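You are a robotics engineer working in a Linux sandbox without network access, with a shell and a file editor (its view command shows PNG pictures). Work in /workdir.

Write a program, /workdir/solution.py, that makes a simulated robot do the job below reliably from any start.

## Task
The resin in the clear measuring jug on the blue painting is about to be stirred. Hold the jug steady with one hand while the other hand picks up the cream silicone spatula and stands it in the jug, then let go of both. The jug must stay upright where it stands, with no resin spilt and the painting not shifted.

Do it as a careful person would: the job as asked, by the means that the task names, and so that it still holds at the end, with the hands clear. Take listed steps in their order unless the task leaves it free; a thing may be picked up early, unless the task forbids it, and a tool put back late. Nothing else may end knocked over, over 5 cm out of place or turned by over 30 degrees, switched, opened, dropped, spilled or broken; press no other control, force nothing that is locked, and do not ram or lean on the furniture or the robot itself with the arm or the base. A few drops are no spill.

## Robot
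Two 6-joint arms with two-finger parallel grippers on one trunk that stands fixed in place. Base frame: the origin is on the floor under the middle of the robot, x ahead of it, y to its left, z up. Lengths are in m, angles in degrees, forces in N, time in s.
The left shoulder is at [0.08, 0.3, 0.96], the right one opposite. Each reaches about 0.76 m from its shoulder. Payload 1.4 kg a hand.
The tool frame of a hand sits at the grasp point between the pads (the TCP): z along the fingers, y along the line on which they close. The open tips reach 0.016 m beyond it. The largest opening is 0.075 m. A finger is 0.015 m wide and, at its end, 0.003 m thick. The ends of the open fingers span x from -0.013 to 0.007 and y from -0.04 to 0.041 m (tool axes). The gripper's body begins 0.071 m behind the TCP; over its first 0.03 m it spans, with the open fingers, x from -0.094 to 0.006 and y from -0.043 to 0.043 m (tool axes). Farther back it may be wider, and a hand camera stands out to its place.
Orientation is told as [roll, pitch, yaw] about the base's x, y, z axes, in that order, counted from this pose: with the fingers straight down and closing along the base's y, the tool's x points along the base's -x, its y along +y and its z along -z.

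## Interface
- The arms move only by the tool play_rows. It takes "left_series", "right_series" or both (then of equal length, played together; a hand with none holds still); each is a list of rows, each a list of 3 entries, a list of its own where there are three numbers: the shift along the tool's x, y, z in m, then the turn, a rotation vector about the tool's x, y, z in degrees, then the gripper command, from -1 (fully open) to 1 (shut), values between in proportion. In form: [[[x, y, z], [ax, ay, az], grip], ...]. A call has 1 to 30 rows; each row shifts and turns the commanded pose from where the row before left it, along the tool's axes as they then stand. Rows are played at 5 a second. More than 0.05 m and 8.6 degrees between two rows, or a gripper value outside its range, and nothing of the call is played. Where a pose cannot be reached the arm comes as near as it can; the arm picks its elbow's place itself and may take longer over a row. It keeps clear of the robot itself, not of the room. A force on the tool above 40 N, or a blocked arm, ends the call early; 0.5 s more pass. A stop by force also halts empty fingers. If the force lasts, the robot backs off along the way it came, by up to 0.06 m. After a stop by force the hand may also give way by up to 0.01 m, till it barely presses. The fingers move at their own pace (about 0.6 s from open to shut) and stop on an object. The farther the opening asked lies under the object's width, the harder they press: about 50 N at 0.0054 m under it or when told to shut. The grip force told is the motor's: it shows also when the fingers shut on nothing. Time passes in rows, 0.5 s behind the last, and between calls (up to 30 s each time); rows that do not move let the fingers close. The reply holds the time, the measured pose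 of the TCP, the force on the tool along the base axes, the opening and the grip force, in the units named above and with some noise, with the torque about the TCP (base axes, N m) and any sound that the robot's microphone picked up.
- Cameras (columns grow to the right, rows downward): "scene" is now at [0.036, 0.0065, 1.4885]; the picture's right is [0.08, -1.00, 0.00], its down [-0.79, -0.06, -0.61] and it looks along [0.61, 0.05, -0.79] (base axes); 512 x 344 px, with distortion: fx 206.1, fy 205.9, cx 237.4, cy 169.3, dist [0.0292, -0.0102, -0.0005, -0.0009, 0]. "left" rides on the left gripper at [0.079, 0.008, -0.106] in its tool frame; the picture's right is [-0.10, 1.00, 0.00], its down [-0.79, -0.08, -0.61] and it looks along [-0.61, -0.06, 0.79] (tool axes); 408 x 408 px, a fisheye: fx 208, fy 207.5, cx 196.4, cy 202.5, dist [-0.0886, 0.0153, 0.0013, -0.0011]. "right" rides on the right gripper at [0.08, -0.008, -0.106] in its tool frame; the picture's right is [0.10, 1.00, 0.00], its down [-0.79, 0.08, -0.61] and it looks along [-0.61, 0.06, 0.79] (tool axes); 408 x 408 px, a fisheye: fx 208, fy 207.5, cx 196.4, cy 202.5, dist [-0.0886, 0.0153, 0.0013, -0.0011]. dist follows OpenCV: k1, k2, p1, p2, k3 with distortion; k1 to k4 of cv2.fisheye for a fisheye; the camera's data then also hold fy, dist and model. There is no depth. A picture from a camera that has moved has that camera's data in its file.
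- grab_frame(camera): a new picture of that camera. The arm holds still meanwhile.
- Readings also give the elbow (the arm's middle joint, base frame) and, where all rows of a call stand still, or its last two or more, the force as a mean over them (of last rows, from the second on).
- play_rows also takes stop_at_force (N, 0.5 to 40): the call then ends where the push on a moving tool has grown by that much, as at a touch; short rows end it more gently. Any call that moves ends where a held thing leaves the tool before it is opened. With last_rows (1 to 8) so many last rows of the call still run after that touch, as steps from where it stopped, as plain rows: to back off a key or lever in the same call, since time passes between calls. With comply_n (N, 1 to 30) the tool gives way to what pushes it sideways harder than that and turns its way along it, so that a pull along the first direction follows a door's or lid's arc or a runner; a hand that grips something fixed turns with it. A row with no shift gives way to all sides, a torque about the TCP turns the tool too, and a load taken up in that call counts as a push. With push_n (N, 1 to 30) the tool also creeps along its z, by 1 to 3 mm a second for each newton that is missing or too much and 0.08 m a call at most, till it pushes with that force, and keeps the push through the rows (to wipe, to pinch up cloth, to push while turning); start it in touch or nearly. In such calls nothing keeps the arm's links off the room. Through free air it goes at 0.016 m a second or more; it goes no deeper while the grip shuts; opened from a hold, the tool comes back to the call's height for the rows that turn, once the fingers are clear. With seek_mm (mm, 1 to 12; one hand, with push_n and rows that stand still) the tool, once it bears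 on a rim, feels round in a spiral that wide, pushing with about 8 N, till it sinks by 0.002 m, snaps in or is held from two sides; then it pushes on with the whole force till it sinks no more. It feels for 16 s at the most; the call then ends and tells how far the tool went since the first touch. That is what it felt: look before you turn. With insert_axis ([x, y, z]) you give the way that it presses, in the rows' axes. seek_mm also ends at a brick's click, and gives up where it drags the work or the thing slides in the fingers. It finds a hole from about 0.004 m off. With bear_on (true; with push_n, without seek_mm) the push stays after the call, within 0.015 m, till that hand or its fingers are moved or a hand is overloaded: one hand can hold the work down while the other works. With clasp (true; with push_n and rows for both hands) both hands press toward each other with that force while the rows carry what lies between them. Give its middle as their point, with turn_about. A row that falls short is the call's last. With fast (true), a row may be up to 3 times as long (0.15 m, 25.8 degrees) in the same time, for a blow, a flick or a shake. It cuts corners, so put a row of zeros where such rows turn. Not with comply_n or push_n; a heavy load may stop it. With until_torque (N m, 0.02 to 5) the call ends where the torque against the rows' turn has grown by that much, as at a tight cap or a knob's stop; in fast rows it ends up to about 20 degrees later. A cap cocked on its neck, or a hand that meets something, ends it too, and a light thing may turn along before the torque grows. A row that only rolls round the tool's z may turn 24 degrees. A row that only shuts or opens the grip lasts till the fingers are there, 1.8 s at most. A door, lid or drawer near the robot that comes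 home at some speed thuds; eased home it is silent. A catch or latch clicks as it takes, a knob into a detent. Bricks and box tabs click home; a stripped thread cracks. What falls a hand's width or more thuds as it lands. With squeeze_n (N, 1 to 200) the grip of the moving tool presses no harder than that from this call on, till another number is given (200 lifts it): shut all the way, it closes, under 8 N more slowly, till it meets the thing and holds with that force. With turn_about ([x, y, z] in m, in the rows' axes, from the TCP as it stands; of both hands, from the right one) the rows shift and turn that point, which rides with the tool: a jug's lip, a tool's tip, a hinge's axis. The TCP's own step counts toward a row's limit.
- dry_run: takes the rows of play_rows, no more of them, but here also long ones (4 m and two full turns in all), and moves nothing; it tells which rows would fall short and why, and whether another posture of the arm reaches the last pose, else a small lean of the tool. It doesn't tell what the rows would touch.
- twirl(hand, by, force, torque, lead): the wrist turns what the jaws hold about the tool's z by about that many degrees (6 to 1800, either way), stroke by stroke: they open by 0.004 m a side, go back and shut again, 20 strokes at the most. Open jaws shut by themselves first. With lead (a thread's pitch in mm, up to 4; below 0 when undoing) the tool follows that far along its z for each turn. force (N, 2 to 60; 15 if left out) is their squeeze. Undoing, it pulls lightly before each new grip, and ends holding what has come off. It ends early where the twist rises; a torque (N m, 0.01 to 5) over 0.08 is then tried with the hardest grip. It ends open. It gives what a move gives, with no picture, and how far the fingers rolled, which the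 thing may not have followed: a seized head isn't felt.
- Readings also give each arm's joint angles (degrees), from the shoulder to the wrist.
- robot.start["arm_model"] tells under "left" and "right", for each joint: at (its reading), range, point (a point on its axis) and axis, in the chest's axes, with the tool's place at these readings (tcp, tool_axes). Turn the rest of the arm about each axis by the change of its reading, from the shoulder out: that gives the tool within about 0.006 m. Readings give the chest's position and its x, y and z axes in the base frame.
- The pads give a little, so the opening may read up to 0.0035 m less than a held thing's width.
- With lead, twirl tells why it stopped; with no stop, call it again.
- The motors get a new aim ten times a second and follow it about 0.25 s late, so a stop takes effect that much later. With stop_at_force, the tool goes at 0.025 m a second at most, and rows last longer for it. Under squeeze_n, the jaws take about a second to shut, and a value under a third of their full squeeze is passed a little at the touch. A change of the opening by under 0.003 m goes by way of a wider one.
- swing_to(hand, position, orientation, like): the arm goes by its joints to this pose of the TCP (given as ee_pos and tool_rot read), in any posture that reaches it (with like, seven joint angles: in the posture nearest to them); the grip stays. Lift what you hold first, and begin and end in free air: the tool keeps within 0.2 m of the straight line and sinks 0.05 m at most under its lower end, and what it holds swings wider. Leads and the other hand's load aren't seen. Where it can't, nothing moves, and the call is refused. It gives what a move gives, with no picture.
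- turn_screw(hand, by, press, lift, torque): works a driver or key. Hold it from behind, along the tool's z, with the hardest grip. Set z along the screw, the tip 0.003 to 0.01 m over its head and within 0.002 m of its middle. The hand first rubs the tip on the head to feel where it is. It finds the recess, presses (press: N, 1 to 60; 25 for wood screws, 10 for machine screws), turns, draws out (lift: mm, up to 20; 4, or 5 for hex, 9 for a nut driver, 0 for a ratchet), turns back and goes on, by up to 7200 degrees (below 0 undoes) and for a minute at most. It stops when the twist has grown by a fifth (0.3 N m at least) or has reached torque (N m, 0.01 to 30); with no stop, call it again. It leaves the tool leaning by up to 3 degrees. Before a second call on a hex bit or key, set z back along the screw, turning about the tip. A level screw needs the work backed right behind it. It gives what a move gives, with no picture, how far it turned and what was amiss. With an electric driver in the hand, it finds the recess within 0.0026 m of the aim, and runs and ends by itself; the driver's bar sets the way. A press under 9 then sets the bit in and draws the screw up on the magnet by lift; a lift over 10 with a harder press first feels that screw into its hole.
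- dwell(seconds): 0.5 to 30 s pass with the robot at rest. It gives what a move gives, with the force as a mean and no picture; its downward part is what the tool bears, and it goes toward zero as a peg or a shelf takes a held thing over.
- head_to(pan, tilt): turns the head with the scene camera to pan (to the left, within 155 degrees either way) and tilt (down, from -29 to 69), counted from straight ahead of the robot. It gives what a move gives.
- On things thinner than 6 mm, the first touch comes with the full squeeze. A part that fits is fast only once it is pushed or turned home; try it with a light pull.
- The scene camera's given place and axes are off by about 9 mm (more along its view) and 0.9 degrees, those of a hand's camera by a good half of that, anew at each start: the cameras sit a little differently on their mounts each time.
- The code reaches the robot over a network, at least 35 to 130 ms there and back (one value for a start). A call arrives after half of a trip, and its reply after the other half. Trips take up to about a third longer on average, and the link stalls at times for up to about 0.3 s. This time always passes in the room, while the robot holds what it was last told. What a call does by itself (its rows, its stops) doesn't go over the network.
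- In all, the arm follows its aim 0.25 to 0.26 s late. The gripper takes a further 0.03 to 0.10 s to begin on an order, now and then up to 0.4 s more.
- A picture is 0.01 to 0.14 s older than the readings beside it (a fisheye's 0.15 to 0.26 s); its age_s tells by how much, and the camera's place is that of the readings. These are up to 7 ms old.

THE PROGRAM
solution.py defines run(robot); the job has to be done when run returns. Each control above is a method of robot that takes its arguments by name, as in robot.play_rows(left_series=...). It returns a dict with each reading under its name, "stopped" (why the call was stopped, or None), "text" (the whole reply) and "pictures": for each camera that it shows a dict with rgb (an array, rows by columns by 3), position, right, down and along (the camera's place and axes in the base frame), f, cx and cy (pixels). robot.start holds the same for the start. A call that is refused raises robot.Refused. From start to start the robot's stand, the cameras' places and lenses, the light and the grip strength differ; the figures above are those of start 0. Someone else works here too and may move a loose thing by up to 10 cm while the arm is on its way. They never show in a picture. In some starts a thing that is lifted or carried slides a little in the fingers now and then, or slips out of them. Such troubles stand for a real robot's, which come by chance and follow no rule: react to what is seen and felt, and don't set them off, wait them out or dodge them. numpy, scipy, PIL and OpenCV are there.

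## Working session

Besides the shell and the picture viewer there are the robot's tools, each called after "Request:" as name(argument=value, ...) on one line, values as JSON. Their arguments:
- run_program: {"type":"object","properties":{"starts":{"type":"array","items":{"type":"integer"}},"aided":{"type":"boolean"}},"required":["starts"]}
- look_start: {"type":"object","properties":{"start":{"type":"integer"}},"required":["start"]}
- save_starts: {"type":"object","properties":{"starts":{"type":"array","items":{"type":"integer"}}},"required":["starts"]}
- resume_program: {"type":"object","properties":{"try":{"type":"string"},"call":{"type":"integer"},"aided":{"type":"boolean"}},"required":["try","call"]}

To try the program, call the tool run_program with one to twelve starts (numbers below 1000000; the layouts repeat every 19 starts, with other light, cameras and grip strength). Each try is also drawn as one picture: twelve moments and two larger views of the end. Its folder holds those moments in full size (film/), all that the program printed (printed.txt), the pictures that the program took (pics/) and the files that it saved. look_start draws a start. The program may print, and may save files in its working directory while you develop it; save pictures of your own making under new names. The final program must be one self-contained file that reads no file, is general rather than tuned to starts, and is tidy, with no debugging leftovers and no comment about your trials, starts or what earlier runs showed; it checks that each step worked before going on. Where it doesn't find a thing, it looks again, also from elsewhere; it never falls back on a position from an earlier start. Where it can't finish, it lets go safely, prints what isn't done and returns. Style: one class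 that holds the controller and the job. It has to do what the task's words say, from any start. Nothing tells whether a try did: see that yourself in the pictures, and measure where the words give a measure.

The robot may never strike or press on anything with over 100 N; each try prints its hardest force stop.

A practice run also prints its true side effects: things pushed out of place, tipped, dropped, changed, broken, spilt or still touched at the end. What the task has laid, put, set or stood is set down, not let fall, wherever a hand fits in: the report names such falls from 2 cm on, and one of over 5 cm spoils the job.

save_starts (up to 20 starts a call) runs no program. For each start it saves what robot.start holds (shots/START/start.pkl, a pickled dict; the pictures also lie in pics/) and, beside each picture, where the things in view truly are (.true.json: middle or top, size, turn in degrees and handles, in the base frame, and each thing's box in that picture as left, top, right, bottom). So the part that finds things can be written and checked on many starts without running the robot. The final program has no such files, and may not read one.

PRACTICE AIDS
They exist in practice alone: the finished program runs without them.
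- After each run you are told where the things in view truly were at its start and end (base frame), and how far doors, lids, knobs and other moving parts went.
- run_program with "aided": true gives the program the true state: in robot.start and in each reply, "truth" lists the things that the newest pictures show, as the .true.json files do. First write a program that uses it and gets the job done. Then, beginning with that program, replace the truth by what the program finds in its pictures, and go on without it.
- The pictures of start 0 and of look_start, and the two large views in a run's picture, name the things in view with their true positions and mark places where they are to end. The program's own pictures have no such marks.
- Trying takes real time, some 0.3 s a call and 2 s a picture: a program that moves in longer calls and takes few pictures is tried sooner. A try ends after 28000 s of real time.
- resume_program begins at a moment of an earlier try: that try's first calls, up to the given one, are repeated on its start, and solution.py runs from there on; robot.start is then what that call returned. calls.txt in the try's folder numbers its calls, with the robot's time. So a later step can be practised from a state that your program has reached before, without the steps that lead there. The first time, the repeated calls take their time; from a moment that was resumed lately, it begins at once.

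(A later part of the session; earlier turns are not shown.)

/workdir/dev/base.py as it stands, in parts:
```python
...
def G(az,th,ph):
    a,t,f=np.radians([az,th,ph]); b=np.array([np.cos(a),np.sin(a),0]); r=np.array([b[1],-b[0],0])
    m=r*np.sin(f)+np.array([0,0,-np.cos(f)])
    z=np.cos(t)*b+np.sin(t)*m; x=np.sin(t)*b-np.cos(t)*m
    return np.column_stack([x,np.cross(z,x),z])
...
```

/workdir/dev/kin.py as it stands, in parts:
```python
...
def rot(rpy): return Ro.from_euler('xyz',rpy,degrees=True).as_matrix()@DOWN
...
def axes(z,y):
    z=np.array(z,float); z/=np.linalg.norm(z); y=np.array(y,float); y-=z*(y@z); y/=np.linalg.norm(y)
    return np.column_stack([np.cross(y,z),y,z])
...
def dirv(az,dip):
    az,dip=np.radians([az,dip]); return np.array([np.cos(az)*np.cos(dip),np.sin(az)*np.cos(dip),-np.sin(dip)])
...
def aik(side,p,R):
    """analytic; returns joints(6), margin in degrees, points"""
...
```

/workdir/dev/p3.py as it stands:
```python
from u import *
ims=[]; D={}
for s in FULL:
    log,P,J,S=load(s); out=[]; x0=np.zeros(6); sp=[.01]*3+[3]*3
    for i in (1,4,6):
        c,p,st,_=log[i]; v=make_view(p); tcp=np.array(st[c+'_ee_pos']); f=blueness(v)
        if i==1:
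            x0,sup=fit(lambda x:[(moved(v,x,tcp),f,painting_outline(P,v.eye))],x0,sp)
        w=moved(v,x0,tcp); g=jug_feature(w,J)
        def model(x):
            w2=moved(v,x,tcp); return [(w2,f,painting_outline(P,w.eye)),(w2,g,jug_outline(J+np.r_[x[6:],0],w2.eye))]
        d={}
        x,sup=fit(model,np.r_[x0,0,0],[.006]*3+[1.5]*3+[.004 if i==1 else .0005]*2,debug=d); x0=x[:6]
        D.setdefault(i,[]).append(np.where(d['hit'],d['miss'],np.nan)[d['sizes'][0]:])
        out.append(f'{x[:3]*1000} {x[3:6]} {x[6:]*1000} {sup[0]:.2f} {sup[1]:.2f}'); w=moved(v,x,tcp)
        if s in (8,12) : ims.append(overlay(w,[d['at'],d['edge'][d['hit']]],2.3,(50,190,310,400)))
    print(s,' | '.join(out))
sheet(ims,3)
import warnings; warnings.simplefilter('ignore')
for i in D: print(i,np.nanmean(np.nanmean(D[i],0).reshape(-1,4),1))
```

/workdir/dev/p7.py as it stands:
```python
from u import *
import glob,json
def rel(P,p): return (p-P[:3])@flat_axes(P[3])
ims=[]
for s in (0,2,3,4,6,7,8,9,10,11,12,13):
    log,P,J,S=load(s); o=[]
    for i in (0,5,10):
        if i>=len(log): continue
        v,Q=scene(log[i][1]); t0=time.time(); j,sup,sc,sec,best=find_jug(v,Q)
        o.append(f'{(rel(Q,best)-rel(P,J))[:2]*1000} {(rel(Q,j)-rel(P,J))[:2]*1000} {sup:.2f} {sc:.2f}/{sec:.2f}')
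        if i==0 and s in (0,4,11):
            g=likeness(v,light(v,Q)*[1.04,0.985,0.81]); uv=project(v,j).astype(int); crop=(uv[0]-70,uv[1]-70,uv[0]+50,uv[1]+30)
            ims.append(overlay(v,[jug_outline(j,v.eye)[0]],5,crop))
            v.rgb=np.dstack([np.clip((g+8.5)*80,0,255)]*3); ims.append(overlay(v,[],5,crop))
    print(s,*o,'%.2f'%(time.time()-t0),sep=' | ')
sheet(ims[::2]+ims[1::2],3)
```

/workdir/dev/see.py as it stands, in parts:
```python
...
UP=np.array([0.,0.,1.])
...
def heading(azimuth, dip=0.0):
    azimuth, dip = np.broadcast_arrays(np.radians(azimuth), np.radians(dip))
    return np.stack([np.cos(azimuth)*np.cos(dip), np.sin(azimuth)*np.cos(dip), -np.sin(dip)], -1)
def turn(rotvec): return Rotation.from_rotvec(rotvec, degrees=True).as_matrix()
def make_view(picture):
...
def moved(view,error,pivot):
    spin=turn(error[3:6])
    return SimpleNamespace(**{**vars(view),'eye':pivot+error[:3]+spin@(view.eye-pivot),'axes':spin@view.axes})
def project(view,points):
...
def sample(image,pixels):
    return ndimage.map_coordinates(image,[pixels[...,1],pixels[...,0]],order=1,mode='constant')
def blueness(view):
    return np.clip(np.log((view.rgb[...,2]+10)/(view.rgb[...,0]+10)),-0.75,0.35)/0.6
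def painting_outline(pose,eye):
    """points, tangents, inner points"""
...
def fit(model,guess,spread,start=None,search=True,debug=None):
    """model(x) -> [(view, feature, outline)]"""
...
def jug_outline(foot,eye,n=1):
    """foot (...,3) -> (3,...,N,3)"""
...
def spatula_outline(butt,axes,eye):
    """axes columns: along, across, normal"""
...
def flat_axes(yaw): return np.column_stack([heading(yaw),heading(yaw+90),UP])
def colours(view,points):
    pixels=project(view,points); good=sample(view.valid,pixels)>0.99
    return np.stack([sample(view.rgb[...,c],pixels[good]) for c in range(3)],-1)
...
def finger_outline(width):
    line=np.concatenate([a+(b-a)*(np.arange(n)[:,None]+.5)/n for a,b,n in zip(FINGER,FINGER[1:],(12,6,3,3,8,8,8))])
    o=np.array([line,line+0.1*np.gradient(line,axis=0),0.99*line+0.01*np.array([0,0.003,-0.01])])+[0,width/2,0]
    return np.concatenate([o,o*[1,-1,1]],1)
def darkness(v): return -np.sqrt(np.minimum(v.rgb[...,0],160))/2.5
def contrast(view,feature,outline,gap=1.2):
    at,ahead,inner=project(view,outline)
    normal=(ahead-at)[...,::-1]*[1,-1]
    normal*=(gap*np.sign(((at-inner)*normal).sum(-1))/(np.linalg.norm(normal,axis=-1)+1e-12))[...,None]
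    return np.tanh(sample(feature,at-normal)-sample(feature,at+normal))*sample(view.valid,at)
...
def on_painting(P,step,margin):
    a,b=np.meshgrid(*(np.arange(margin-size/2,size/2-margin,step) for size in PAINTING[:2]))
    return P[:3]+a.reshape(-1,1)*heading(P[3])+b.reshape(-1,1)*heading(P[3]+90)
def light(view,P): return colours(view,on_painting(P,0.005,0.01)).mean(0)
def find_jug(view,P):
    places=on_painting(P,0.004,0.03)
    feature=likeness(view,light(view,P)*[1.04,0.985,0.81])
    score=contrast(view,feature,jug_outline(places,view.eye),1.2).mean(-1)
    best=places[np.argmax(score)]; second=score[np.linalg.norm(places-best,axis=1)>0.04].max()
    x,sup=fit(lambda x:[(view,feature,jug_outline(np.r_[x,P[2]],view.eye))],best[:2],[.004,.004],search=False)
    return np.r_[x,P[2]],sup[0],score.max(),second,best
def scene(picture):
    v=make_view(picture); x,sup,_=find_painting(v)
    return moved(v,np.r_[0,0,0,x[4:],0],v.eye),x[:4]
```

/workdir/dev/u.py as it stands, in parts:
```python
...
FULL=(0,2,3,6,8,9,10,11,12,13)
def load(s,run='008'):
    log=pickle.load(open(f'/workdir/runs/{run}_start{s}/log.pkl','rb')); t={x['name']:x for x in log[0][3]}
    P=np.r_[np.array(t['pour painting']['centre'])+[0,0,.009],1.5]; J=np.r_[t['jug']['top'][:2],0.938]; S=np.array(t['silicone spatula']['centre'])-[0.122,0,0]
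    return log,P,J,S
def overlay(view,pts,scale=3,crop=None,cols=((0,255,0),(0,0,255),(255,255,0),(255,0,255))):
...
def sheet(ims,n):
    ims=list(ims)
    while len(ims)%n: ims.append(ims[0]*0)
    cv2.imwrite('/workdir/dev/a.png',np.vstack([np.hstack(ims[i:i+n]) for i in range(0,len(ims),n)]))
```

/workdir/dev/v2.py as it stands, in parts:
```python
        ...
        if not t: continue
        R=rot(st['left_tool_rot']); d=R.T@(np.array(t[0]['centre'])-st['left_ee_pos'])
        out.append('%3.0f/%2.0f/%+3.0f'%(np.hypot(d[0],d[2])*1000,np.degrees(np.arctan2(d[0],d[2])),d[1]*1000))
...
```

View /workdir/dev/a.png

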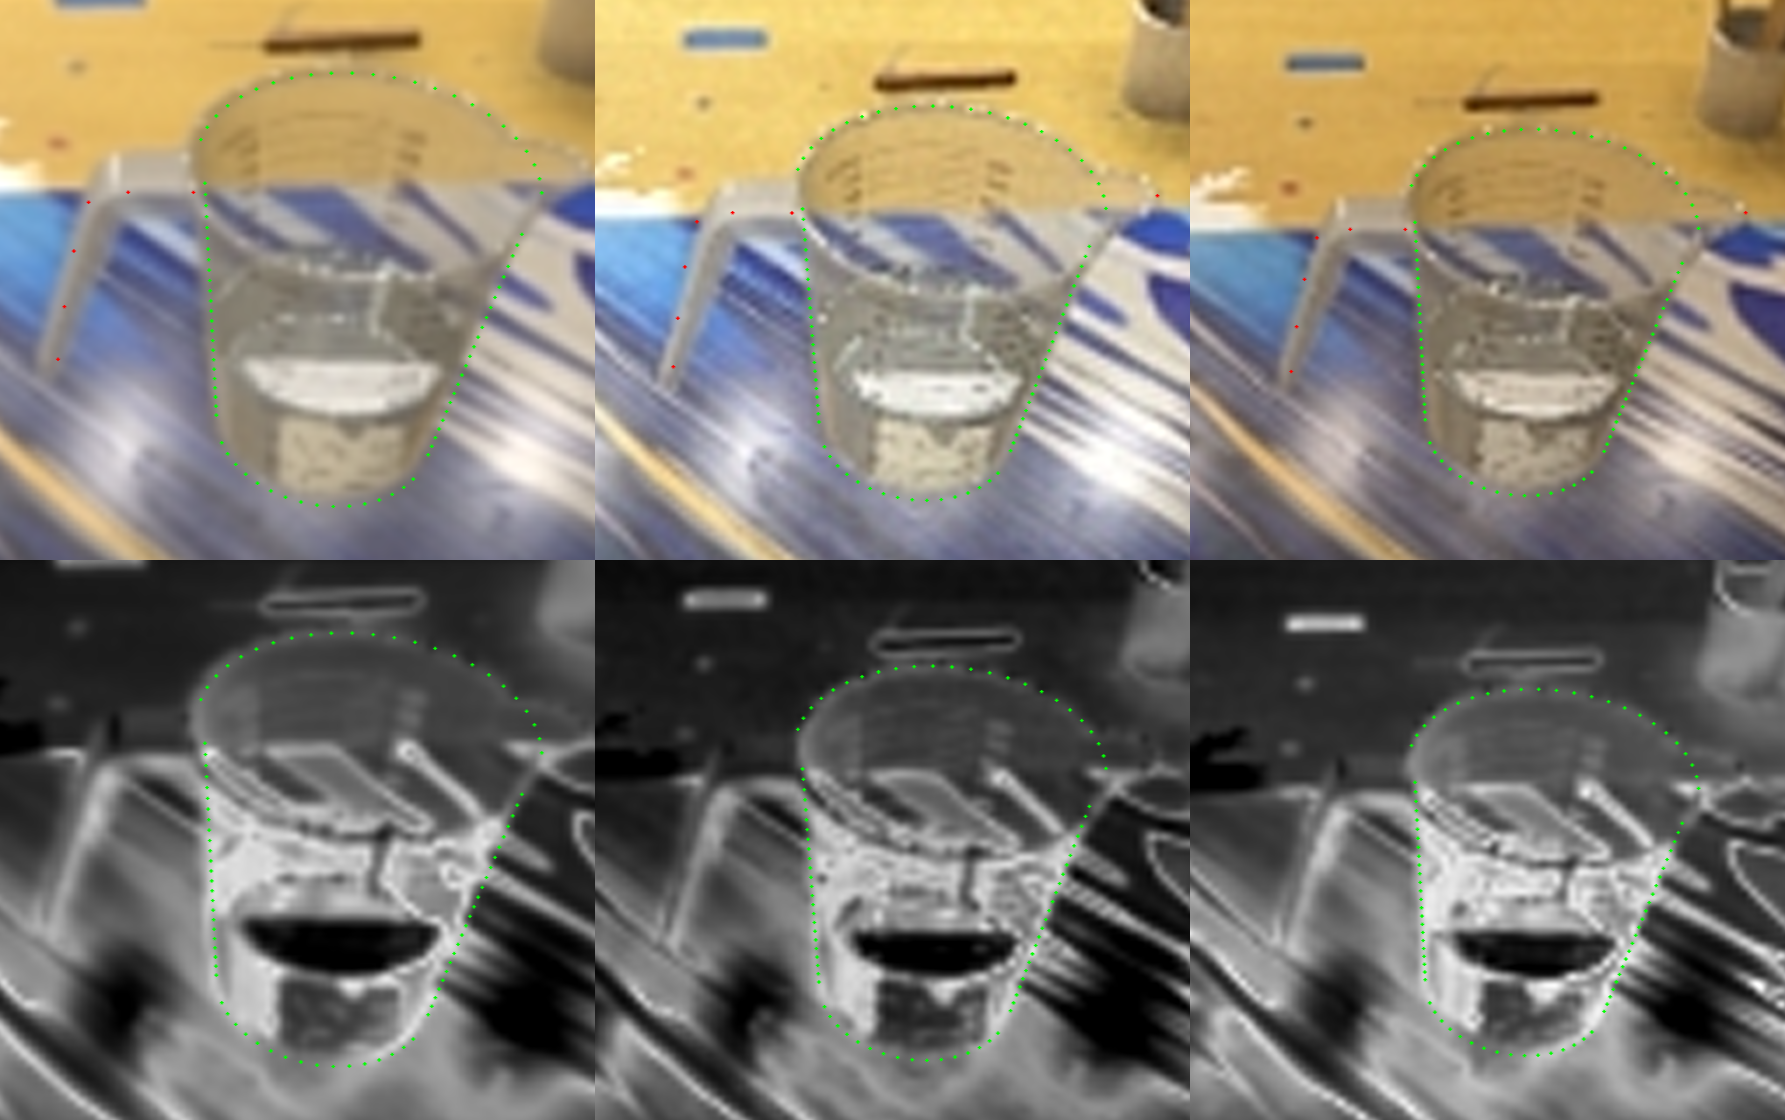

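```bash
cd /workdir; python - <<'E'
s=open('dev/see.py').read()
a=s.index("def find_jug"); b=s.index("def scene")
s=s[:a]+'''W=[0.3,0.12]
def likeness(view,colour):
    r,g,b=np.moveaxis(np.log((cv2.GaussianBlur(view.rgb,(0,0),0.6)+10)/(colour+10)),-1,0)
    return -np.sqrt((b-r)**2+(2*g-r-b)**2+(W[0]*g)**2+0.05**2)/W[1]
def find_jug(view,P):
    places=on_painting(P,0.004,0.03)
    feature=likeness(view,light(view,P)*[1.04,0.985,0.81])
    outline=jug_outline(places,view.eye)
    resin=outline[0][:,None,2:16:2]+np.linspace(0.1,0.9,7)[:,None,None]*(outline[0][:,None,26:40:2]-outline[0][:,None,2:16:2])
    fill=np.exp(-0.5*(sample(feature,project(view,resin))*W[1]/0.2)**2).mean((1,2))
    score=contrast(view,feature,outline,1.2).mean(-1)+fill
    best=places[np.argmax(score)]; second=score[np.linalg.norm(places-best,axis=1)>0.04].max()
    x,sup=fit(lambda x:[(view,feature,jug_outline(np.r_[x,P[2]],view.eye))],best[:2],[.004,.004],search=False)
    return np.r_[x,P[2]],sup[0],score.max(),second,best
'''+s[b:]
open('dev/see.py','w').write(s)
E
cd dev; python p7.py; python p3.py | cut -c1-200
```

```text
0 | [2.6 0.7] [1.4 0.1] 0.70 1.46/1.10 | [2.6 0.7] [1.2 0.4] 0.73 1.43/1.09 | [2.6 0.7] [1.1 0.5] 0.72 1.43/1.09 | 0.29
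2 | [2.6 0.7] [2.8 3.1] 0.53 1.39/1.08 | [2.6 0.7] [3.1 3.2] 0.51 1.39/1.08 | [2.6 0.7] [0.8 3.2] 0.57 1.33/1.05 | 0.37
3 | [2.6 0.7] [1.1 1.8] 0.69 1.43/1.10 | [2.6 0.7] [1.2 1.9] 0.72 1.43/1.10 | [2.6 4.7] [-0.1  3.3] 0.65 1.37/1.08 | 0.30
4 | [2.6 0.7] [4. 1.] 0.65 1.53/1.15 | 0.33
6 | [2.6 0.7] [2.3 2.5] 0.66 1.42/1.11 | [2.6 0.7] [4.2 2.6] 0.60 1.40/1.11 | [2.6 0.7] [1.4 2.1] 0.69 1.40/1.06 | 0.30
7 | [ 2.6 -3.3] [4.8 0.3] 0.72 1.59/1.17 | 0.29
8 | [2.6 0.7] [5.4 2.2] 0.56 1.45/1.08 | [2.6 0.7] [5.1 2.4] 0.56 1.44/1.08 | [-1.4  0.7] [-1.8  1.3] 0.68 1.39/1.09 | 0.31
9 | [2.6 0.7] [4.3 2.2] 0.52 1.43/1.07 | [2.6 0.7] [3.6 2.4] 0.67 1.43/1.06 | [2.6 0.7] [0.1 2.1] 0.70 1.41/1.06 | 0.32
10 | [2.6 0.7] [6.2 0.8] 0.52 1.47/1.11 | [2.6 0.7] [6.5 0.8] 0.52 1.45/1.12 | [ 2.6 -3.3] [ 2.3 -0.7] 0.61 1.45/1.09 | 0.40
11 | [2.6 0.7] [4.6 0.6] 0.64 1.47/1.07 | [2.6 0.7] [5.  0.7] 0.56 1.47/1.06 | [-1.4  0.7] [-0.2  0.4] 0.70 1.41/1.05 | 0.32
12 | [2.6 0.7] [6.2 1.9] 0.48 1.42/1.12 | [2.6 0.7] [4.7 1.8] 0.53 1.43/1.09 | [-1.4  0.7] [-1.3  2.4] 0.65 1.43/1.10 | 0.32
13 | [2.6 0.7] [3.5 3.2] 0.64 1.39/1.09 | [2.6 0.7] [3.9 3.2] 0.64 1.38/1.09 | [2.6 4.7] [2.7 3.8] 0.68 1.40/1.06 | 0.30
0 [-5.5 -9.2  0.3] [-3.6 -2.6  3.4] [ 1.1 -2.4] 0.90 0.80 | [-2.8 -2.1 -2.9] [-3.8 -3.   2.3] [ 0.  -0.1] 0.85 0.68 | [-2.  -3.5 -1.9] [-4.2 -3.   1.7] [-0.  0.] 0.73 0.53
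2 [-4.9 -8.3  6.6] [-0.5 -3.9  2.5] [ 1.5 -2.5] 0.82 0.77 | [-4.2 -2.8  5.8] [-1.3 -4.5  2.8] [-0. -0.] 0.86 0.59 | [-5.  -3.6  5. ] [-1.5 -5.   2.4] [0. 0.] 0.73 0.48
3 [-7.   1.  14.4] [ 7.1 -2.3 -1.3] [ 0.7 -3.5] 0.90 0.81 | [-9.5  5.5 13.8] [ 6.5 -2.5  1.4] [ 0. -0.] 0.88 0.57 | [-11.9   2.   20.8] [ 5.8 -1.4  0.8] [-0.  0.] 0.84 0.55
6 [ -6.1 -10.  -10.1] [-2.1  0.8  2.3] [ 1.3 -2.3] 0.89 0.81 | [ -3.8  -3.3 -12.9] [-1.8 -0.2  2.1] [-0. -0.] 0.84 0.65 | [ -0.7  -3.2 -17.6] [-1.4 -1.3  2.9] [-0.  0.] 0.70 0.46
8 [11.9  4.7 -9.4] [-1.9  2.   0.8] [ 1.  -1.3] 0.89 0.84 | [15.5 14.8 -7.4] [-1.4  2.2  0.6] [-0.  -0.1] 0.89 0.62 | [ 16.2  14.2 -14.3] [-0.8  0.2  1.6] [0. 0.] 0.79 0.38
9 [-17.5 -14.4   3.1] [-1.  -2.3  2. ] [ 1.  -2.1] 0.85 0.82 | [-15.  -11.3  -2.3] [-1.6 -2.9  1.8] [ 0. -0.] 0.79 0.62 | [-15.4 -13.5  -1.8] [-1.8 -2.7  1.4] [-0.  0.] 0.71 0.61
10 [ 3.4 -7.1 -9.5] [-0.4  3.4 -1.4] [ 1.1 -2.2] 0.86 0.81 | [  6.3   4.5 -14.4] [ 0.3  3.6 -0.5] [-0.  -0.1] 0.88 0.57 | [  6.8   2.6 -19.1] [0.4 2.6 0.5] [0. 0.] 0.71 0.46
11 [-4.1  3.  -4.9] [ 1.8 -1.   0. ] [ 0.9 -3. ] 0.83 0.84 | [-3.8 10.2 -1.8] [ 1.2 -0.4  0.8] [ 0. -0.] 0.91 0.65 | [-5.3  7.8 -0.3] [1.  0.2 0.4] [-0.  0.] 0.70 0.63
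12 [-26.4 -13.3   0.6] [-1.8 -2.2  0.9] [ 1.2 -1.9] 0.91 0.82 | [-18.4  -5.4  -4.1] [-2. -3.  1.] [ 0. -0.] 0.81 0.64 | [-19.9  -7.3  -2.1] [-2.2 -2.8  0.9] [0. 0.] 0.73 0.60
13 [16.2  2.9 -6.8] [-1.6 -0.9  0.4] [ 0.4 -3.2] 0.90 0.78 | [18.9 14.7 -1. ] [-1.5 -0.  -0. ] [-0.1 -0.1] 0.88 0.74 | [20.  14.3  0.3] [-1.6 -0.1 -0.4] [-0.  0.] 0.83 0.57
1 [-0.3  0.4  0.4  0.8  1.1  1.1  0.2  0.5  1.   1.1  0.9  nan -0.8 -0.4 -0.1 -0.1  0.6  0.6  0.6  0.2  0.3 -0.1]
4 [-0.7 -0.1 -0.1  0.7  0.6  0.9 -0.8 -0.1  0.   0.5  0.7  nan -0.3 -0.4 -0.4 -1.3  0.2  0.3  0.1 -0.4 -0.8 -1. ]
6 [-1.3 -0.8 -0.2  0.1  0.7  0.7 -1.1 -0.3  0.   0.3  0.7  1.4  nan  nan -0.6 -0.9 -0.2 -0.9 -0.5 -0.5 -0.2  0.4]
```

```bash
cd /workdir; cat > dev/p10.py <<'E'
from u import *
import see
def lk(view,colour,wb,floor):
    r,g,b=np.moveaxis(np.log((cv2.GaussianBlur(view.rgb,(0,0),0.6)+10)/(colour+10)),-1,0)
    return -2*np.log(np.sqrt((b-r)**2+(2*g-r-b)**2+(wb*g)**2)+floor)
def toolcal(c,s):
    st=pickle.load(open(f'/workdir/shots/{s}/start.pkl','rb'))
    v=make_view(st['pictures'][c]); tcp=np.array(st[c+'_ee_pos']); R=rot(st[c+'_tool_rot'])
    v.eye=R.T@(v.eye-tcp); v.axes=R.T@v.axes; f=darkness(v)
    return fit(lambda x:[(moved(v,np.r_[v.axes@x,0,0,0],v.eye),f,finger_outline(st[c+'_grip_width']))],np.zeros(3),[.004,.004,.009])[0]
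if __name__=='__main__':
  L={s:load(s) for s in FULL}; M={s:toolcal('right',s) for s in FULL}
  for wb,floor in ((0.3,0.3),(1,0.3),(2,0.3),(2,0.6),(3,0.6)):
    items=[]; X=[]; SUP=[]
    for s in FULL:
        log,P,J,S=L[s]; x0=np.zeros(6)
        for i in (1,2,4,6):
            c,p,st,_=log[i]; v=make_view(p); v.eye=v.eye+v.axes@M[s]; tcp=np.array(st[c+'_ee_pos']); f=blueness(v)
            if i==1: x0,sup=fit(lambda x:[(moved(v,x,tcp),f,painting_outline(P,v.eye))],x0,[.007]*3+[3]*3)
            w=moved(v,x0,tcp); at,_,inner=jug_outline(J,w.eye)[:,:48]; g=lk(w,np.median(colours(w,at+0.8*(inner-at)),0),wb,floor)
            def model(x):
                w2=moved(v,x,tcp); return [(w2,f,painting_outline(P,w.eye)),(w2,g,jug_outline(J,w2.eye))]
            x0,sup=fit(model,x0,[.005]*3+[1.5]*3); X.append(x0); SUP.append(sup); items.append((v,tcp,f,g,P,J))
    X=np.array(X).reshape(10,4,6)*[1000,1000,1000,1,1,1]; SUP=np.array(SUP).reshape(10,4,2)
    print(wb,floor,'sup',SUP[...,1].mean(0)*100,SUP[...,1].min(0)*100,'d(6-4)',(X[:,3]-X[:,2]).mean(0),(X[:,3]-X[:,2]).std(0),'d(4-1)',(X[:,2]-X[:,0]).mean(0),(X[:,2]-X[:,0]).std(0))
    if (wb,floor)==(2,0.6):
        print(X[:,2]); print(X.mean(0))
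        def model(x):
            see.JUG_HEIGHT,see.JUG_FOOT,see.JUG_WALL,see.JUG_RIM=x[:4]; out=[]
            for k,(v,tcp,f,g,P,J) in enumerate(items):
                w=moved(v,x[10+6*k:16+6*k],tcp); o=painting_outline(P+np.r_[0,0,0,x[9]],v.eye); d=(o[0]-P[:3])@flat_axes(1.5)
                o=o+(d/[.1525,.305,.018]*x[4:7])@flat_axes(1.5).T
                out+=[(w,f,o),(w,g,jug_outline(J+np.r_[x[7:9],0],w.eye))]
            return out
        g0=np.r_[.14,.0455,.0615,.0645,np.zeros(6)]
        x,_=fit(model,np.r_[g0,(X/[1000,1000,1000,1,1,1]).ravel()],[.0005]+[.002]*8+[.5]+([.005]*3+[1.5]*3)*40,search=False); print('dims',x[:10]*1000)
        see.JUG_HEIGHT,see.JUG_FOOT,see.JUG_WALL,see.JUG_RIM=g0[:4]
E
cd dev; time python p10.py
```

```text
0.3 0.3 sup [60.3 63.5 59.  51.1] [54.5 53.4 48.1 41.9] d(6-4) [ 0.4 -1.6 -0.1 -0.1 -0.  -0.2] [1.4 0.8 1.6 0.2 0.4 0.2] d(4-1) [ 2.3  2.8 -3.6 -0.  -0.4  0.3] [2.2 2.5 1.7 0.5 0.7 0.9]
1 0.3 sup [76.2 77.2 74.7 74.1] [72.7 65.9 65.8 62.2] d(6-4) [ 0.3 -1.6  0.3 -0.2  0.1 -0.3] [1.4 0.6 1.3 0.2 0.2 0.3] d(4-1) [ 2.5  3.1 -2.5 -0.  -0.2  0.3] [2.4 2.9 2.4 0.5 0.7 0.9]
2 0.3 sup [82.5 86.8 75.6 74.6] [76.1 78.4 61.4 68.9] d(6-4) [ 0.1 -1.8  0.1 -0.2  0.  -0.3] [1.6 0.7 1.1 0.2 0.2 0.3] d(4-1) [ 2.8  3.3 -1.4 -0.  -0.1  0.3] [2.3 3.2 2.7 0.5 0.7 0.9]
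2 0.6 sup [75.6 82.5 72.7 73. ] [69.3 75.  59.1 62.2] d(6-4) [ 0.2 -1.7  0.2 -0.2  0.  -0.3] [1.6 0.7 1.1 0.2 0.2 0.3] d(4-1) [ 2.8  4.2 -2.3 -0.1 -0.2  0.2] [2.3 2.8 2.4 0.6 0.7 0.8]
[[  0.7   2.6  -3.2  -3.9  -2.8   2.1]
 [ -4.1  -0.2   9.1  -1.4  -4.2   2.9]
 [-10.6   2.3  14.4   6.   -1.5   0.5]
 [ -1.2  -0.4  -9.4  -1.9   0.    1.9]
 [  6.    3.8 -12.7  -1.4   2.3   0.6]
 [ -2.3   1.8   5.2  -1.7  -2.5   1.6]
 [  4.5   3.2 -14.2  -0.1   4.5  -1.1]
 [ -3.3   1.8   5.3   0.9   0.2   0.4]
 [ -2.2   2.7   4.   -2.2  -2.6   0.8]
 [  3.5   5.1  -5.2  -1.6   0.1  -0.1]]
[[-3.7 -1.9  1.6 -0.7 -0.5  0.7]
 [-4.5 -2.3  2.2 -0.6 -0.6  1.3]
 [-0.9  2.3 -0.7 -0.7 -0.7  1. ]
 [-0.7  0.6 -0.5 -0.9 -0.6  0.6]]
dims [140.3  45.9  64.7  66.4  -1.2  -2.    3.1   2.6   2.   11.5]
3 0.6 sup [77.6 82.6 72.2 72.9] [71.6 79.5 59.1 64.9] d(6-4) [ 0.  -1.8  0.1 -0.2  0.  -0.3] [1.7 0.8 1.1 0.2 0.2 0.3] d(4-1) [ 2.9  4.2 -1.6 -0.1 -0.1  0.2] [2.3 3.1 2.6 0.5 0.7 0.9]
real	0m38.510s
user	0m57.843s
sys	0m0.851s
```

```bash
cd /workdir; cat >> dev/see.py <<'E'
def difference(view,colour,shade):
    r,g,b=np.moveaxis(np.log((cv2.GaussianBlur(view.rgb,(0,0),0.6)+10)/(np.minimum(colour,255)+10)),-1,0)
    return np.sqrt((b-r)**2+(2*g-r-b)**2+(shade*g)**2)
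def spatula_feature(view,lit):
    wood,cream=lit*[1.78,1.52,0.93],lit*[1.87,1.8,1.43]
    gap=np.min([difference(view,wood+t*(cream-wood),1.0) for t in (0,0.33,0.67,1)],0)
    return -2*np.log(gap+0.25)
def find_spatula(view,P):
    feature=spatula_feature(view,light(view,P))
    places=on_painting(P,0.004,0.0)+0.004*UP
    pale=sample(feature,project(view,places)); places=places[pale>np.percentile(pale,85)]
    yaws=np.arange(-180,180,3.0)
    spine=places[:,None,None]+np.linspace(-0.08,0.11,8)[:,None]*heading(yaws)[:,None]
    pale=sample(feature,project(view,spine)).mean(-1)
    i,j=np.unravel_index(np.argsort(-pale,axis=None)[:4000],pale.shape)
    local=spatula_outline(np.array([-0.122,0,0]),np.eye(3),UP)
    outlines=places[i][:,None]+np.einsum('kab,onb->okna',turn(yaws[j][:,None]*UP),local)
    score=contrast(view,feature,outlines,1.5).mean(-1); k=np.argmax(score)
    second=score[(np.linalg.norm(places[i]-places[i[k]],axis=1)>0.04)].max()
    flip=score[np.abs((yaws[j]-yaws[j[k]]+180)%360-180)>90].max()
    def model(x): return [(view,feature,spatula_outline(np.r_[x[:2],P[2]+0.004]-0.122*heading(x[2]),flat_axes(x[2]),view.eye))]
    x,sup=fit(model,np.r_[places[i[k]][:2],yaws[j[k]]],[.005,.005,3],search=False)
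    return x,sup[0],score[k],second,flip
E
cat > dev/p11.py <<'E'
from u import *
def rel(P,p): return (p-P[:3])@flat_axes(P[3])
for s in (0,2,3,4,6,7,8,9,10,11,12,13):
    log,P,J,S=load(s); o=[]
    for i in (0,16,40):
        if i>=len(log): continue
        v,Q=scene(log[i][1]); t0=time.time(); x,sup,sc,sec,flip=find_spatula(v,Q)
        o.append(f'{(rel(Q,np.r_[x[:2],0])-rel(P,S+[.122,0,0]))[:2]*1000} {x[2]-Q[3]+1.5:.1f} {sup:.2f} {sc:.2f}/{sec:.2f}/{flip:.2f}')
    print(s,*o,'%.2f'%(time.time()-t0),sep=' | ')
E
cd dev; python p11.py
```

```text
0 | [-0.4  2.1] -0.2 1.00 0.92/0.63/0.55 | [-0.3  2.5] -0.2 0.99 0.91/0.63/0.57 | [232.8   1.4] -80.1 0.85 0.64/0.61/0.61 | 0.31
2 | [0.5 4.3] -0.6 1.00 0.94/0.63/0.54 | [1.4 4.4] -0.7 0.97 0.91/0.63/0.54 | [232.  -5.] -81.4 0.82 0.64/0.55/0.55 | 0.36
3 | [0.2 4.5] -0.5 1.00 0.90/0.64/0.57 | [0.5 5.2] -0.6 0.99 0.90/0.65/0.60 | [230.9  10.6] -77.6 0.76 0.60/0.56/0.54 | 0.31
4 | [1.6 1.4] -0.1 1.00 0.95/0.61/0.53 | 0.31
6 | [-0.1  3. ] -0.3 1.00 0.90/0.64/0.56 | [1.2 3.4] -0.4 0.96 0.90/0.62/0.57 | [232.5  -0.8] -81.5 0.83 0.64/0.62/0.62 | 0.31
7 | [1.9 1.3] -0.0 1.00 0.95/0.62/0.56 | 0.32
8 | [1.1 3. ] -0.4 1.00 0.93/0.65/0.57 | [0.9 3.3] -0.4 0.99 0.91/0.64/0.56 | [233.1  -6.5] -80.8 0.87 0.68/0.59/0.59 | 0.32
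9 | [0.8 2.7] -0.4 1.00 0.94/0.60/0.52 | [0.6 3.2] -0.4 1.00 0.93/0.59/0.55 | [233.1  14.9] -80.4 0.67 0.59/0.55/0.54 | 0.31
10 | [1.2 0.6] 0.2 1.00 0.95/0.63/0.56 | [1.3 0.8] 0.1 0.99 0.94/0.64/0.58 | [234.   -5.2] -80.3 0.82 0.59/0.59/0.59 | 0.33
11 | [0.9 1. ] 0.1 1.00 0.95/0.59/0.51 | [0.8 0.9] 0.1 0.99 0.93/0.59/0.53 | [232.4  18.6] -80.1 0.76 0.61/0.59/0.59 | 0.32
12 | [0.9 2.3] -0.1 1.00 0.95/0.61/0.52 | [1.  2.7] -0.2 0.99 0.92/0.68/0.56 | [  15.9 -165.6] 47.4 0.67 0.63/0.61/0.61 | 0.33
13 | [1.3 4.8] -0.7 1.00 0.94/0.62/0.55 | [0.7 4.9] -0.8 0.99 0.93/0.61/0.59 | [231.9   5.8] -79.6 0.80 0.62/0.52/0.55 | 0.33
```

```bash
cd /workdir; cat > dev/r1.py <<'E'
from base import *
def pinch(j,az,dip,z=1.072):
    a,d,sl=np.radians([az,dip,7]); r=np.array([np.cos(a),np.sin(a),0]); t=np.array([-r[1],r[0],0])
    dn=-np.cos(sl)*np.array([0,0,1.])-np.sin(sl)*r
    R=axes(t*np.cos(d)+dn*np.sin(d),-np.cross(t,dn)*np.sign(-np.cross(t,dn)[1]))
    return np.r_[j,z]+0.0605*r,R,t
for j in ((0.591,-0.076),(0.591,-0.126),(0.641,-0.126),(0.70,-0.10),(0.52,-0.2)):
    print('jug',j,'rows: dip 10..50; cols az -100..-20; margin at pinch / 3.5cm above+4cm back')
    for dip in (10,20,30,40,50):
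        o=[]
        for az in range(-100,-19,10):
            p,R,t=pinch(np.array(j),az,dip); o.append('%4.0f/%-4.0f'%(aik('right',p,R)[1],aik('right',p-0.04*t+[0,0,0.04],R)[1]))
        print(dip,*o)
print('side grip: margin at grip / back along z .04 / lateral .045 / along -blade .05 / lifted .04')
for g in ((0.416,0.2),(0.416,0.15),(0.466,0.15),(0.416,0.08),(0.416,0.26)):
  for az in (-15,0,15,30):
    o=[]
    for th,ph in ((55,77),(50,77),(55,68),(60,80)):
        R=G(az,th,ph); p=np.r_[g,0.942]
        o.append('%d,%d: '%(th,ph)+'/'.join('%3.0f'%aik('left',p+d,R)[1] for d in (0,-0.04*R[:,2],0.045*dirv(az+90,0),-0.05*dirv(az,0),np.array([0,0,.04]))))
    print(g,'%3d'%az,*o,sep='   ')
E
cd dev; python r1.py; grep -n "grip\|jaw\|go(" ../runs/003_start0/solution.py | head -30
```

```text
jug (0.591, -0.076) rows: dip 10..50; cols az -100..-20; margin at pinch / 3.5cm above+4cm back
10   53/50     67/65     71/71     72/74     68/67     56/53     45/41     34/30     17/6   
20   58/55     69/68     67/69     63/66     57/60     48/50     35/35     10/1     -38/-50 
30   53/52     53/54     51/53     46/49     38/40     24/26    -14/-15   -43/-48   -75/-87 
40   33/32     33/34     28/31     19/23    -11/4     -31/-29   -54/-55   -80/-85  -109/-119
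50  -14/-15   -18/-16   -26/-22   -38/-33   -54/-49   -72/-69   -93/-93  -115/-119 -139/-147
jug (0.591, -0.126) rows: dip 10..50; cols az -100..-20; margin at pinch / 3.5cm above+4cm back
10   60/57     68/67     70/68     71/72     62/60     50/47     39/35     29/25     14/-15 
20   64/61     73/74     71/72     66/68     59/60     49/49     35/33      8/-14   -43/-60 
30   59/57     58/59     55/57     49/51     40/42     26/26    -13/-17   -44/-53   -78/-94 
40   41/38     39/40     34/36     25/27      6/9     -27/-28   -52/-56   -79/-88  -109/-122
50   13/12      3/7     -17/-14   -31/-27   -48/-45   -67/-67   -89/-92  -112/-119 -136/-147
jug (0.641, -0.126) rows: dip 10..50; cols az -100..-20; margin at pinch / 3.5cm above+4cm back
10   62/59     71/74     69/73     64/68     56/59     46/47     31/33    -11/-14   -46/-58 
20   59/61     58/61     55/59     49/53     40/43     24/28    -17/-17   -49/-56   -87/-102
30   42/43     41/44     36/40     26/31      7/14    -29/-26   -56/-57   -87/-94  -122/-136
40   14/17      8/15    -15/2     -29/-22   -47/-42   -69/-67   -94/-96  -122/-128 -152/-164
50  -40/-37   -46/-41   -57/-50   -72/-65   -89/-84  -109/-106 -131/-132 -155/-159 -179/-188
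jug (0.7, -0.1) rows: dip 10..50; cols az -100..-20; margin at pinch / 3.5cm above+4cm back
10   49/54     49/55     46/53     39/47     27/37      1/17    -35/-28   -65/-64   -99/-105
20   32/37     31/38     26/35     13/26    -19/2     -42/-34   -70/-66  -101/-103 -138/-148
30  -15/1     -17/3     -26/-14   -39/-28   -58/-48   -81/-74  -108/-105 -138/-142 -173/-183
40  -53/-47   -57/-48   -67/-56   -81/-70   -99/-90  -121/-115 -146/-144 -174/-177 -204/-212
50  -92/-86   -99/-90  -109/-99  -124/-113 -141/-132 -161/-155 -184/-181 -207/-209 -232/-238
jug (0.52, -0.2) rows: dip 10..50; cols az -100..-20; margin at pinch / 3.5cm above+4cm back
10   48/50     49/50     52/53     56/57     51/47     40/35     29/25     20/16     12/9   
20   59/62     60/62     63/64     64/62     53/49     43/39     34/30     26/23      9/-35 
30   70/60     71/61     70/61     66/58     56/52     47/42     40/27     18/-17   -33/-58 
40   53/44     54/45     52/43     48/39     41/32     32/21     14/-14   -28/-46   -57/-79 
50   37/28     36/28     33/25     28/20     19/10    -12/-20   -34/-45   -56/-71   -79/-97 
side grip: margin at grip / back along z .04 / lateral .045 / along -blade .05 / lifted .04
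(0.416, 0.2)   -15   55,77: -20/-51/-50/-37/-20   50,77:  -7/-26/-25/-16/ -7   55,68: -35/-56/-56/-47/-35   60,80: -35/-38/-40/-58/-35
(0.416, 0.2)     0   55,77:   5/ -2/ -4/  1/  5   50,77:   9/  5/  3/ -2/  9   55,68:  -8/-15/-18/ -8/ -8   60,80:   5/ -4/ -7/  4/  5
(0.416, 0.2)    15   55,77:   6/ -0/  4/ -4/ 10   50,77:   5/ -2/  2/ -4/  8   55,68:   6/  3/  0/  0/  6   60,80:   7/  2/  5/ -3/ 10
(0.416, 0.2)    30   55,77:   6/ -2/ -1/ -0/  9   50,77:   6/ -2/ -1/  1/  9   55,68:   9/  3/  2/  3/ 13   60,80:   5/ -3/ -2/ -2/  8
(0.416, 0.15)   -15   55,77:  -3/-15/-16/ -6/ -3   50,77:   3/ -4/ -5/  1/  3   55,68: -18/-29/-31/-21/-18   60,80:  -5/-26/-28/-11/ -5
(0.416, 0.15)     0   55,77:  10/  7/  6/  1/ 10   50,77:  11/  4/  9/ -0/ 13   55,68:  -0/ -4/ -7/  2/ -0   60,80:  12/  8/  6/  3/ 12
(0.416, 0.15)    15   55,77:   9/  1/  4/  1/ 12   50,77:   9/  1/  3/  1/ 12   55,68:  10/  6/  7/  4/ 10   60,80:   9/  2/  5/  0/ 12
(0.416, 0.15)    30   55,77:  11/  3/  2/  7/ 14   50,77:  12/  4/  3/  9/ 15   55,68:  14/  7/  6/ 10/ 18   60,80:   8/  1/  1/  5/ 12
(0.466, 0.15)   -15   55,77:  -3/-13/-14/ -6/ -3   50,77:   3/ -3/ -4/  1/  3   55,68: -18/-28/-30/-21/-18   60,80:  -5/-21/-23/-10/ -5
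(0.466, 0.15)     0   55,77:  10/  7/  6/ 10/ 10   50,77:  12/ 10/  9/ 11/ 12   55,68:  -1/ -5/ -7/ -0/ -1   60,80:  11/  8/  7/ 12/ 11
(0.466, 0.15)    15   55,77:  16/ 12/ 14/ 11/ 16   50,77:  16/ 11/ 14/ 11/ 17   55,68:   9/  8/  6/ 11/  9   60,80:  16/ 13/ 15/ 10/ 18
(0.466, 0.15)    30   55,77:  18/ 12/ 13/ 16/ 21   50,77:  17/ 13/ 13/ 15/ 21   55,68:  16/ 16/ 15/ 19/ 16   60,80:  13/ 11/ 10/ 10/ 22
(0.416, 0.08)   -15   55,77:   7/  3/  2/  8/  7   50,77:  10/  8/  6/  8/ 10   55,68:  -5/ -9/-12/ -4/ -5   60,80:   9/  3/  2/  9/  9
(0.416, 0.08)     0   55,77:  15/ 10/ 12/  7/ 15   50,77:  15/  8/ 12/  7/ 16   55,68:   7/  5/  3/  9/  7   60,80:  15/ 11/ 14/  8/ 17
(0.416, 0.08)    15   55,77:  16/  8/  9/ 11/ 19   50,77:  15/  9/ 10/ 12/ 20   55,68:  15/ 12/ 12/ 14/ 15   60,80:  12/  8/  9/  8/ 18
(0.416, 0.08)    30   55,77:  19/ 13/ 11/ 20/ 24   50,77:  19/ 16/ 13/ 20/ 25   55,68:  22/ 18/ 15/ 23/ 22   60,80:  13/ 10/  8/ 13/ 21
(0.416, 0.26)   -15   55,77: -53/-16/-20/-19/-53   50,77: -41/-36/-44/-43/-41   55,68: -55/-30/-33/-33/-55   60,80: -20/ -4/ -4/  0/-20
(0.416, 0.26)     0   55,77:  -8/-28/-29/-15/ -8   50,77:   0/-11/-12/ -4/  0   55,68: -23/-40/-42/-30/-23   60,80: -14/-52/-52/-28/-14
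(0.416, 0.26)    15   55,77:   7/  3/  2/ -4/  9   50,77:   5/ -1/  5/ -6/  8   55,68:  -2/ -8/-11/ -1/ -2   60,80:   9/  4/  2/ -2/ 10
(0.416, 0.26)    30   55,77:   3/ -4/ -1/ -6/  7   50,77:   3/ -5/ -3/ -5/  6   55,68:   6/  1/  2/ -2/  9   60,80:   3/ -4/ -0/ -6/  6
7:        b.go(h,p+[-0.02,0,0.12],R)
8:    b.go('left',[0.33,0.28,1.08],aim(0,50))
9:    b.go('right',[0.33,-0.28,1.08],aim(0,50))
11:    b.go('left',[0.42,0.10,1.08],aim(0,40),fix=4)
12:    b.go('right',[0.40,-0.03,1.16],aim(75,30),fix=4); b.snap('right'); b.snap('scene'); b.snap('left')
13:    b.jaw('left',0.0); b.snap('right'); b.snap('left')
14:    b.jaw('left',0.05); b.snap('left')
15:    b.go('right',[0.45,-0.06,1.13],aim(70,35))
19:    b.go('left',g+[-0.02,0,0.04],R,fix=2)
21:    b.go('left',g,R,fix=4,step=0.01)
23:    b.jaw('left',0,squeeze_n=4); b.snap('left'); b.snap('right'); b.show()
24:    b.go('left',g+[0.0,0,0.05],R,step=0.015); b.snap('right'); b.show()
25:    b.jaw('left',0,squeeze_n=2); b.snap('right'); b.show()
26:    b.jaw('left',0,squeeze_n=1); b.snap('right'); b.show()
27:    b.go('left',g+[0.04,0,0.14],aim(0,30),step=0.015); b.snap('right'); b.show(); b.snap('left')
28:    b.go('left',g+[0.10,0,0.22],aim(0,10),step=0.015); b.snap('right'); b.show(); b.snap('left')
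29:    b.go('left',g+[0.10,0,0.27],aim(0,0),step=0.015); b.snap('right'); b.show(); b.snap('left')
30:    b.jaw('left',0,squeeze_n=30); b.snap('right'); b.show(); b.snap('scene')
```

```bash
cd /workdir; cat > dev/p12.py <<'E'
from u import *
from p10 import toolcal,lk
from kin import dirv
def change(v,bg):
    a,b=(np.log(cv2.GaussianBlur(x.rgb,(0,0),0.7)+15) for x in (v,bg))
    d=a-b; d-=np.median(d[v.valid>0],0); m=d.mean(-1,keepdims=True)
    gap=np.sqrt(m[...,0]**2+4*((d-m)**2).sum(-1))
    return 1.2*np.log(np.minimum(gap,0.6)+0.08)
def held(x,tcp,R,th):
    A=R@np.column_stack([[np.sin(th),0,np.cos(th)],[np.cos(th),0,-np.sin(th)],[0,1,0]])
    B=A@turn(x[3:6]); return tcp+A@x[:3]-0.022*B[:,0],B
ims=[]
for s in FULL:
    log,P,J,S=load(s); M=toolcal('right',s); x0=np.zeros(6)
    sv,Q=scene(log[0][1]); spin=flat_axes(P[3])@flat_axes(Q[3]).T; sv.eye=P[:3]+spin@(sv.eye-Q[:3]); sv.axes=spin@sv.axes
    for i in (1,4,6,9):
        c,p,st,_=log[i]; v=make_view(p); v.eye=v.eye+v.axes@M; tcp=np.array(st[c+'_ee_pos']); f=blueness(v)
        if i==1: x0,sup=fit(lambda x:[(moved(v,x,tcp),f,painting_outline(P,v.eye))],x0,[.007]*3+[3]*3)
        w=moved(v,x0,tcp); at,_,inner=jug_outline(J,w.eye)[:,:48]; g=lk(w,np.median(colours(w,at+0.8*(inner-at)),0),2,.3)
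        def model(x):
            w2=moved(v,x,tcp); return [(w2,f,painting_outline(P,w.eye)),(w2,g,jug_outline(J,w2.eye))]
        x0,sup=fit(model,x0,[.005]*3+[1.5]*3)
    rv=moved(v,x0,tcp); o=[f'{np.array(sup)*100}']
    sbg=make_view(log[10][1])
    for i in (24,27,29,31):
        st=log[i][2]; tcp=np.array(st['left_ee_pos']); R=rot(st['left_tool_rot'])
        V=[SimpleNamespace(**{**vars(b),'rgb':log[k][1]['rgb'].astype(np.float32)}) for b,k in ((sv,i),(rv,i+1))]
        F=[change(V[0],sbg),change(V[1],rv)]
        def model(x): return [(v,f,spatula_outline(*held(x,tcp,R,np.radians(58)),v.eye)[:,keep]) for v,f in zip(V,F)]
        keep=np.r_[8:48,56:103]
        x,sup=fit(model,np.zeros(6),[.012,.008,.008,3,3,6]); b,B=held(x,tcp,R,np.radians(58))
        t=[t for t in log[i][3]+log[i+1][3] if t['name']=='silicone spatula'][0]
        o.append(f"{(b+.122*B[:,0]-t['centre'])*1000} {np.degrees(np.arccos(-B[2,0]))-t['tilt']:.1f} {sup[0]:.2f} {sup[1]:.2f}")
        if s in (0,10) and i in (24,27,31):
            for v,f in zip(V,F):
                u=SimpleNamespace(**{**vars(v),'rgb':np.dstack([np.clip((f+3)*95,0,255)]*3)}); uv=project(sv,J).astype(int)
                ims.append(overlay(u,[spatula_outline(b,B,v.eye)[0]],1 if v.fisheye else 3,(0,0,300,408) if v.fisheye else (uv[0]-70,uv[1]-120,uv[0]+30,uv[1]+16)))
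    print(s,*o,sep=' | ')
sheet(ims,6)
E
cd dev; python p12.py
```

```text
0 | [52.  57.1] | [ 2.1  3.2 -0.5] -0.7 0.70 0.60 | [-1.5 -0.6 -0.8] 0.3 0.97 0.83 | [ 1.4 -4.  -8.4] 0.3 0.55 0.79 | [ 1.5 -1.2 -3.3] 0.0 0.84 0.57
2 | [50.7 63.3] | [ 0.7  2.7 -0. ] 0.8 0.92 0.76 | [0.9 3.7 0. ] -0.8 0.94 0.85 | [ 3.5 -0.  -5.1] -0.7 0.69 0.62 | [ 0.7  2.1 -0.7] -0.3 0.77 0.57
3 | [48.5 61.4] | [2.2 6.7 1.3] 0.6 0.98 0.85 | [ 3.6  3.6 -1.5] 0.6 0.98 0.80 | [ 3.8  3.9 -2.8] -0.1 0.86 0.67 | [3.6 4.3 0.2] -0.4 0.79 0.69
6 | [52.6 55.4] | [3.3 4.7 0.2] -2.1 0.78 0.79 | [-3.2  0.6 -0.5] 0.6 1.00 0.67 | [-0.2 -2.  -5.4] 0.7 0.74 0.76 | [ 0.4  0.7 -3.3] 0.1 0.76 0.57
8 | [60.6 60.9] | [6.2 3.6 0.9] -0.8 0.97 0.68 | [ 0.6  1.4 -0.8] 0.2 0.95 0.73 | [ 1.3  0.4 -1.2] -0.5 0.80 0.61 | [ 1.4  0.6 -1.4] 0.2 0.78 0.64
9 | [50.7 56.1] | [1.3 4.3 1.3] -0.4 0.94 0.63 | [ 0.3  2.9 -0.3] -0.3 0.97 0.78 | [ 0.6  0.8 -3.9] -0.6 0.82 0.82 | [-1.2  1.8 -3.6] -1.5 0.62 0.63
10 | [54.1 52.5] | [ 2.  -1.6 -3.8] -2.3 0.86 0.55 | [-0.1 -1.4 -0.8] -0.8 0.93 0.74 | [ 1.8 -2.4 -5.5] -0.8 0.84 0.60 | [ 0.8 -1.  -3.1] -1.0 0.80 0.56
11 | [47.2 54.1] | [-0.6 -3.5 -3.6] 1.1 0.89 0.62 | [ 0.5 -0.8 -0.9] -0.5 0.93 0.74 | [ 1.2 -1.9 -5. ] -0.5 0.80 0.67 | [ 1.  -0.9 -3.1] -1.3 0.77 0.52
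12 | [56.  57.4] | [1.5 2.  0.2] -0.2 0.89 0.75 | [0.9 0.3 0.1] 0.2 0.91 0.87 | [ 1.6 -4.9 -7.9] 0.5 0.61 0.77 | [ 0.8 -0.2 -2.4] -0.3 0.77 0.60
13 | [49.3 71.7] | [-6.1 12.   9.1] -1.2 0.90 0.46 | [-3.9  4.  -2.6] 0.7 0.87 0.77 | [-3.2  2.5 -0.3] 0.9 0.70 0.67 | [-5.4  2.8 -1.4] 0.7 0.71 0.67
```

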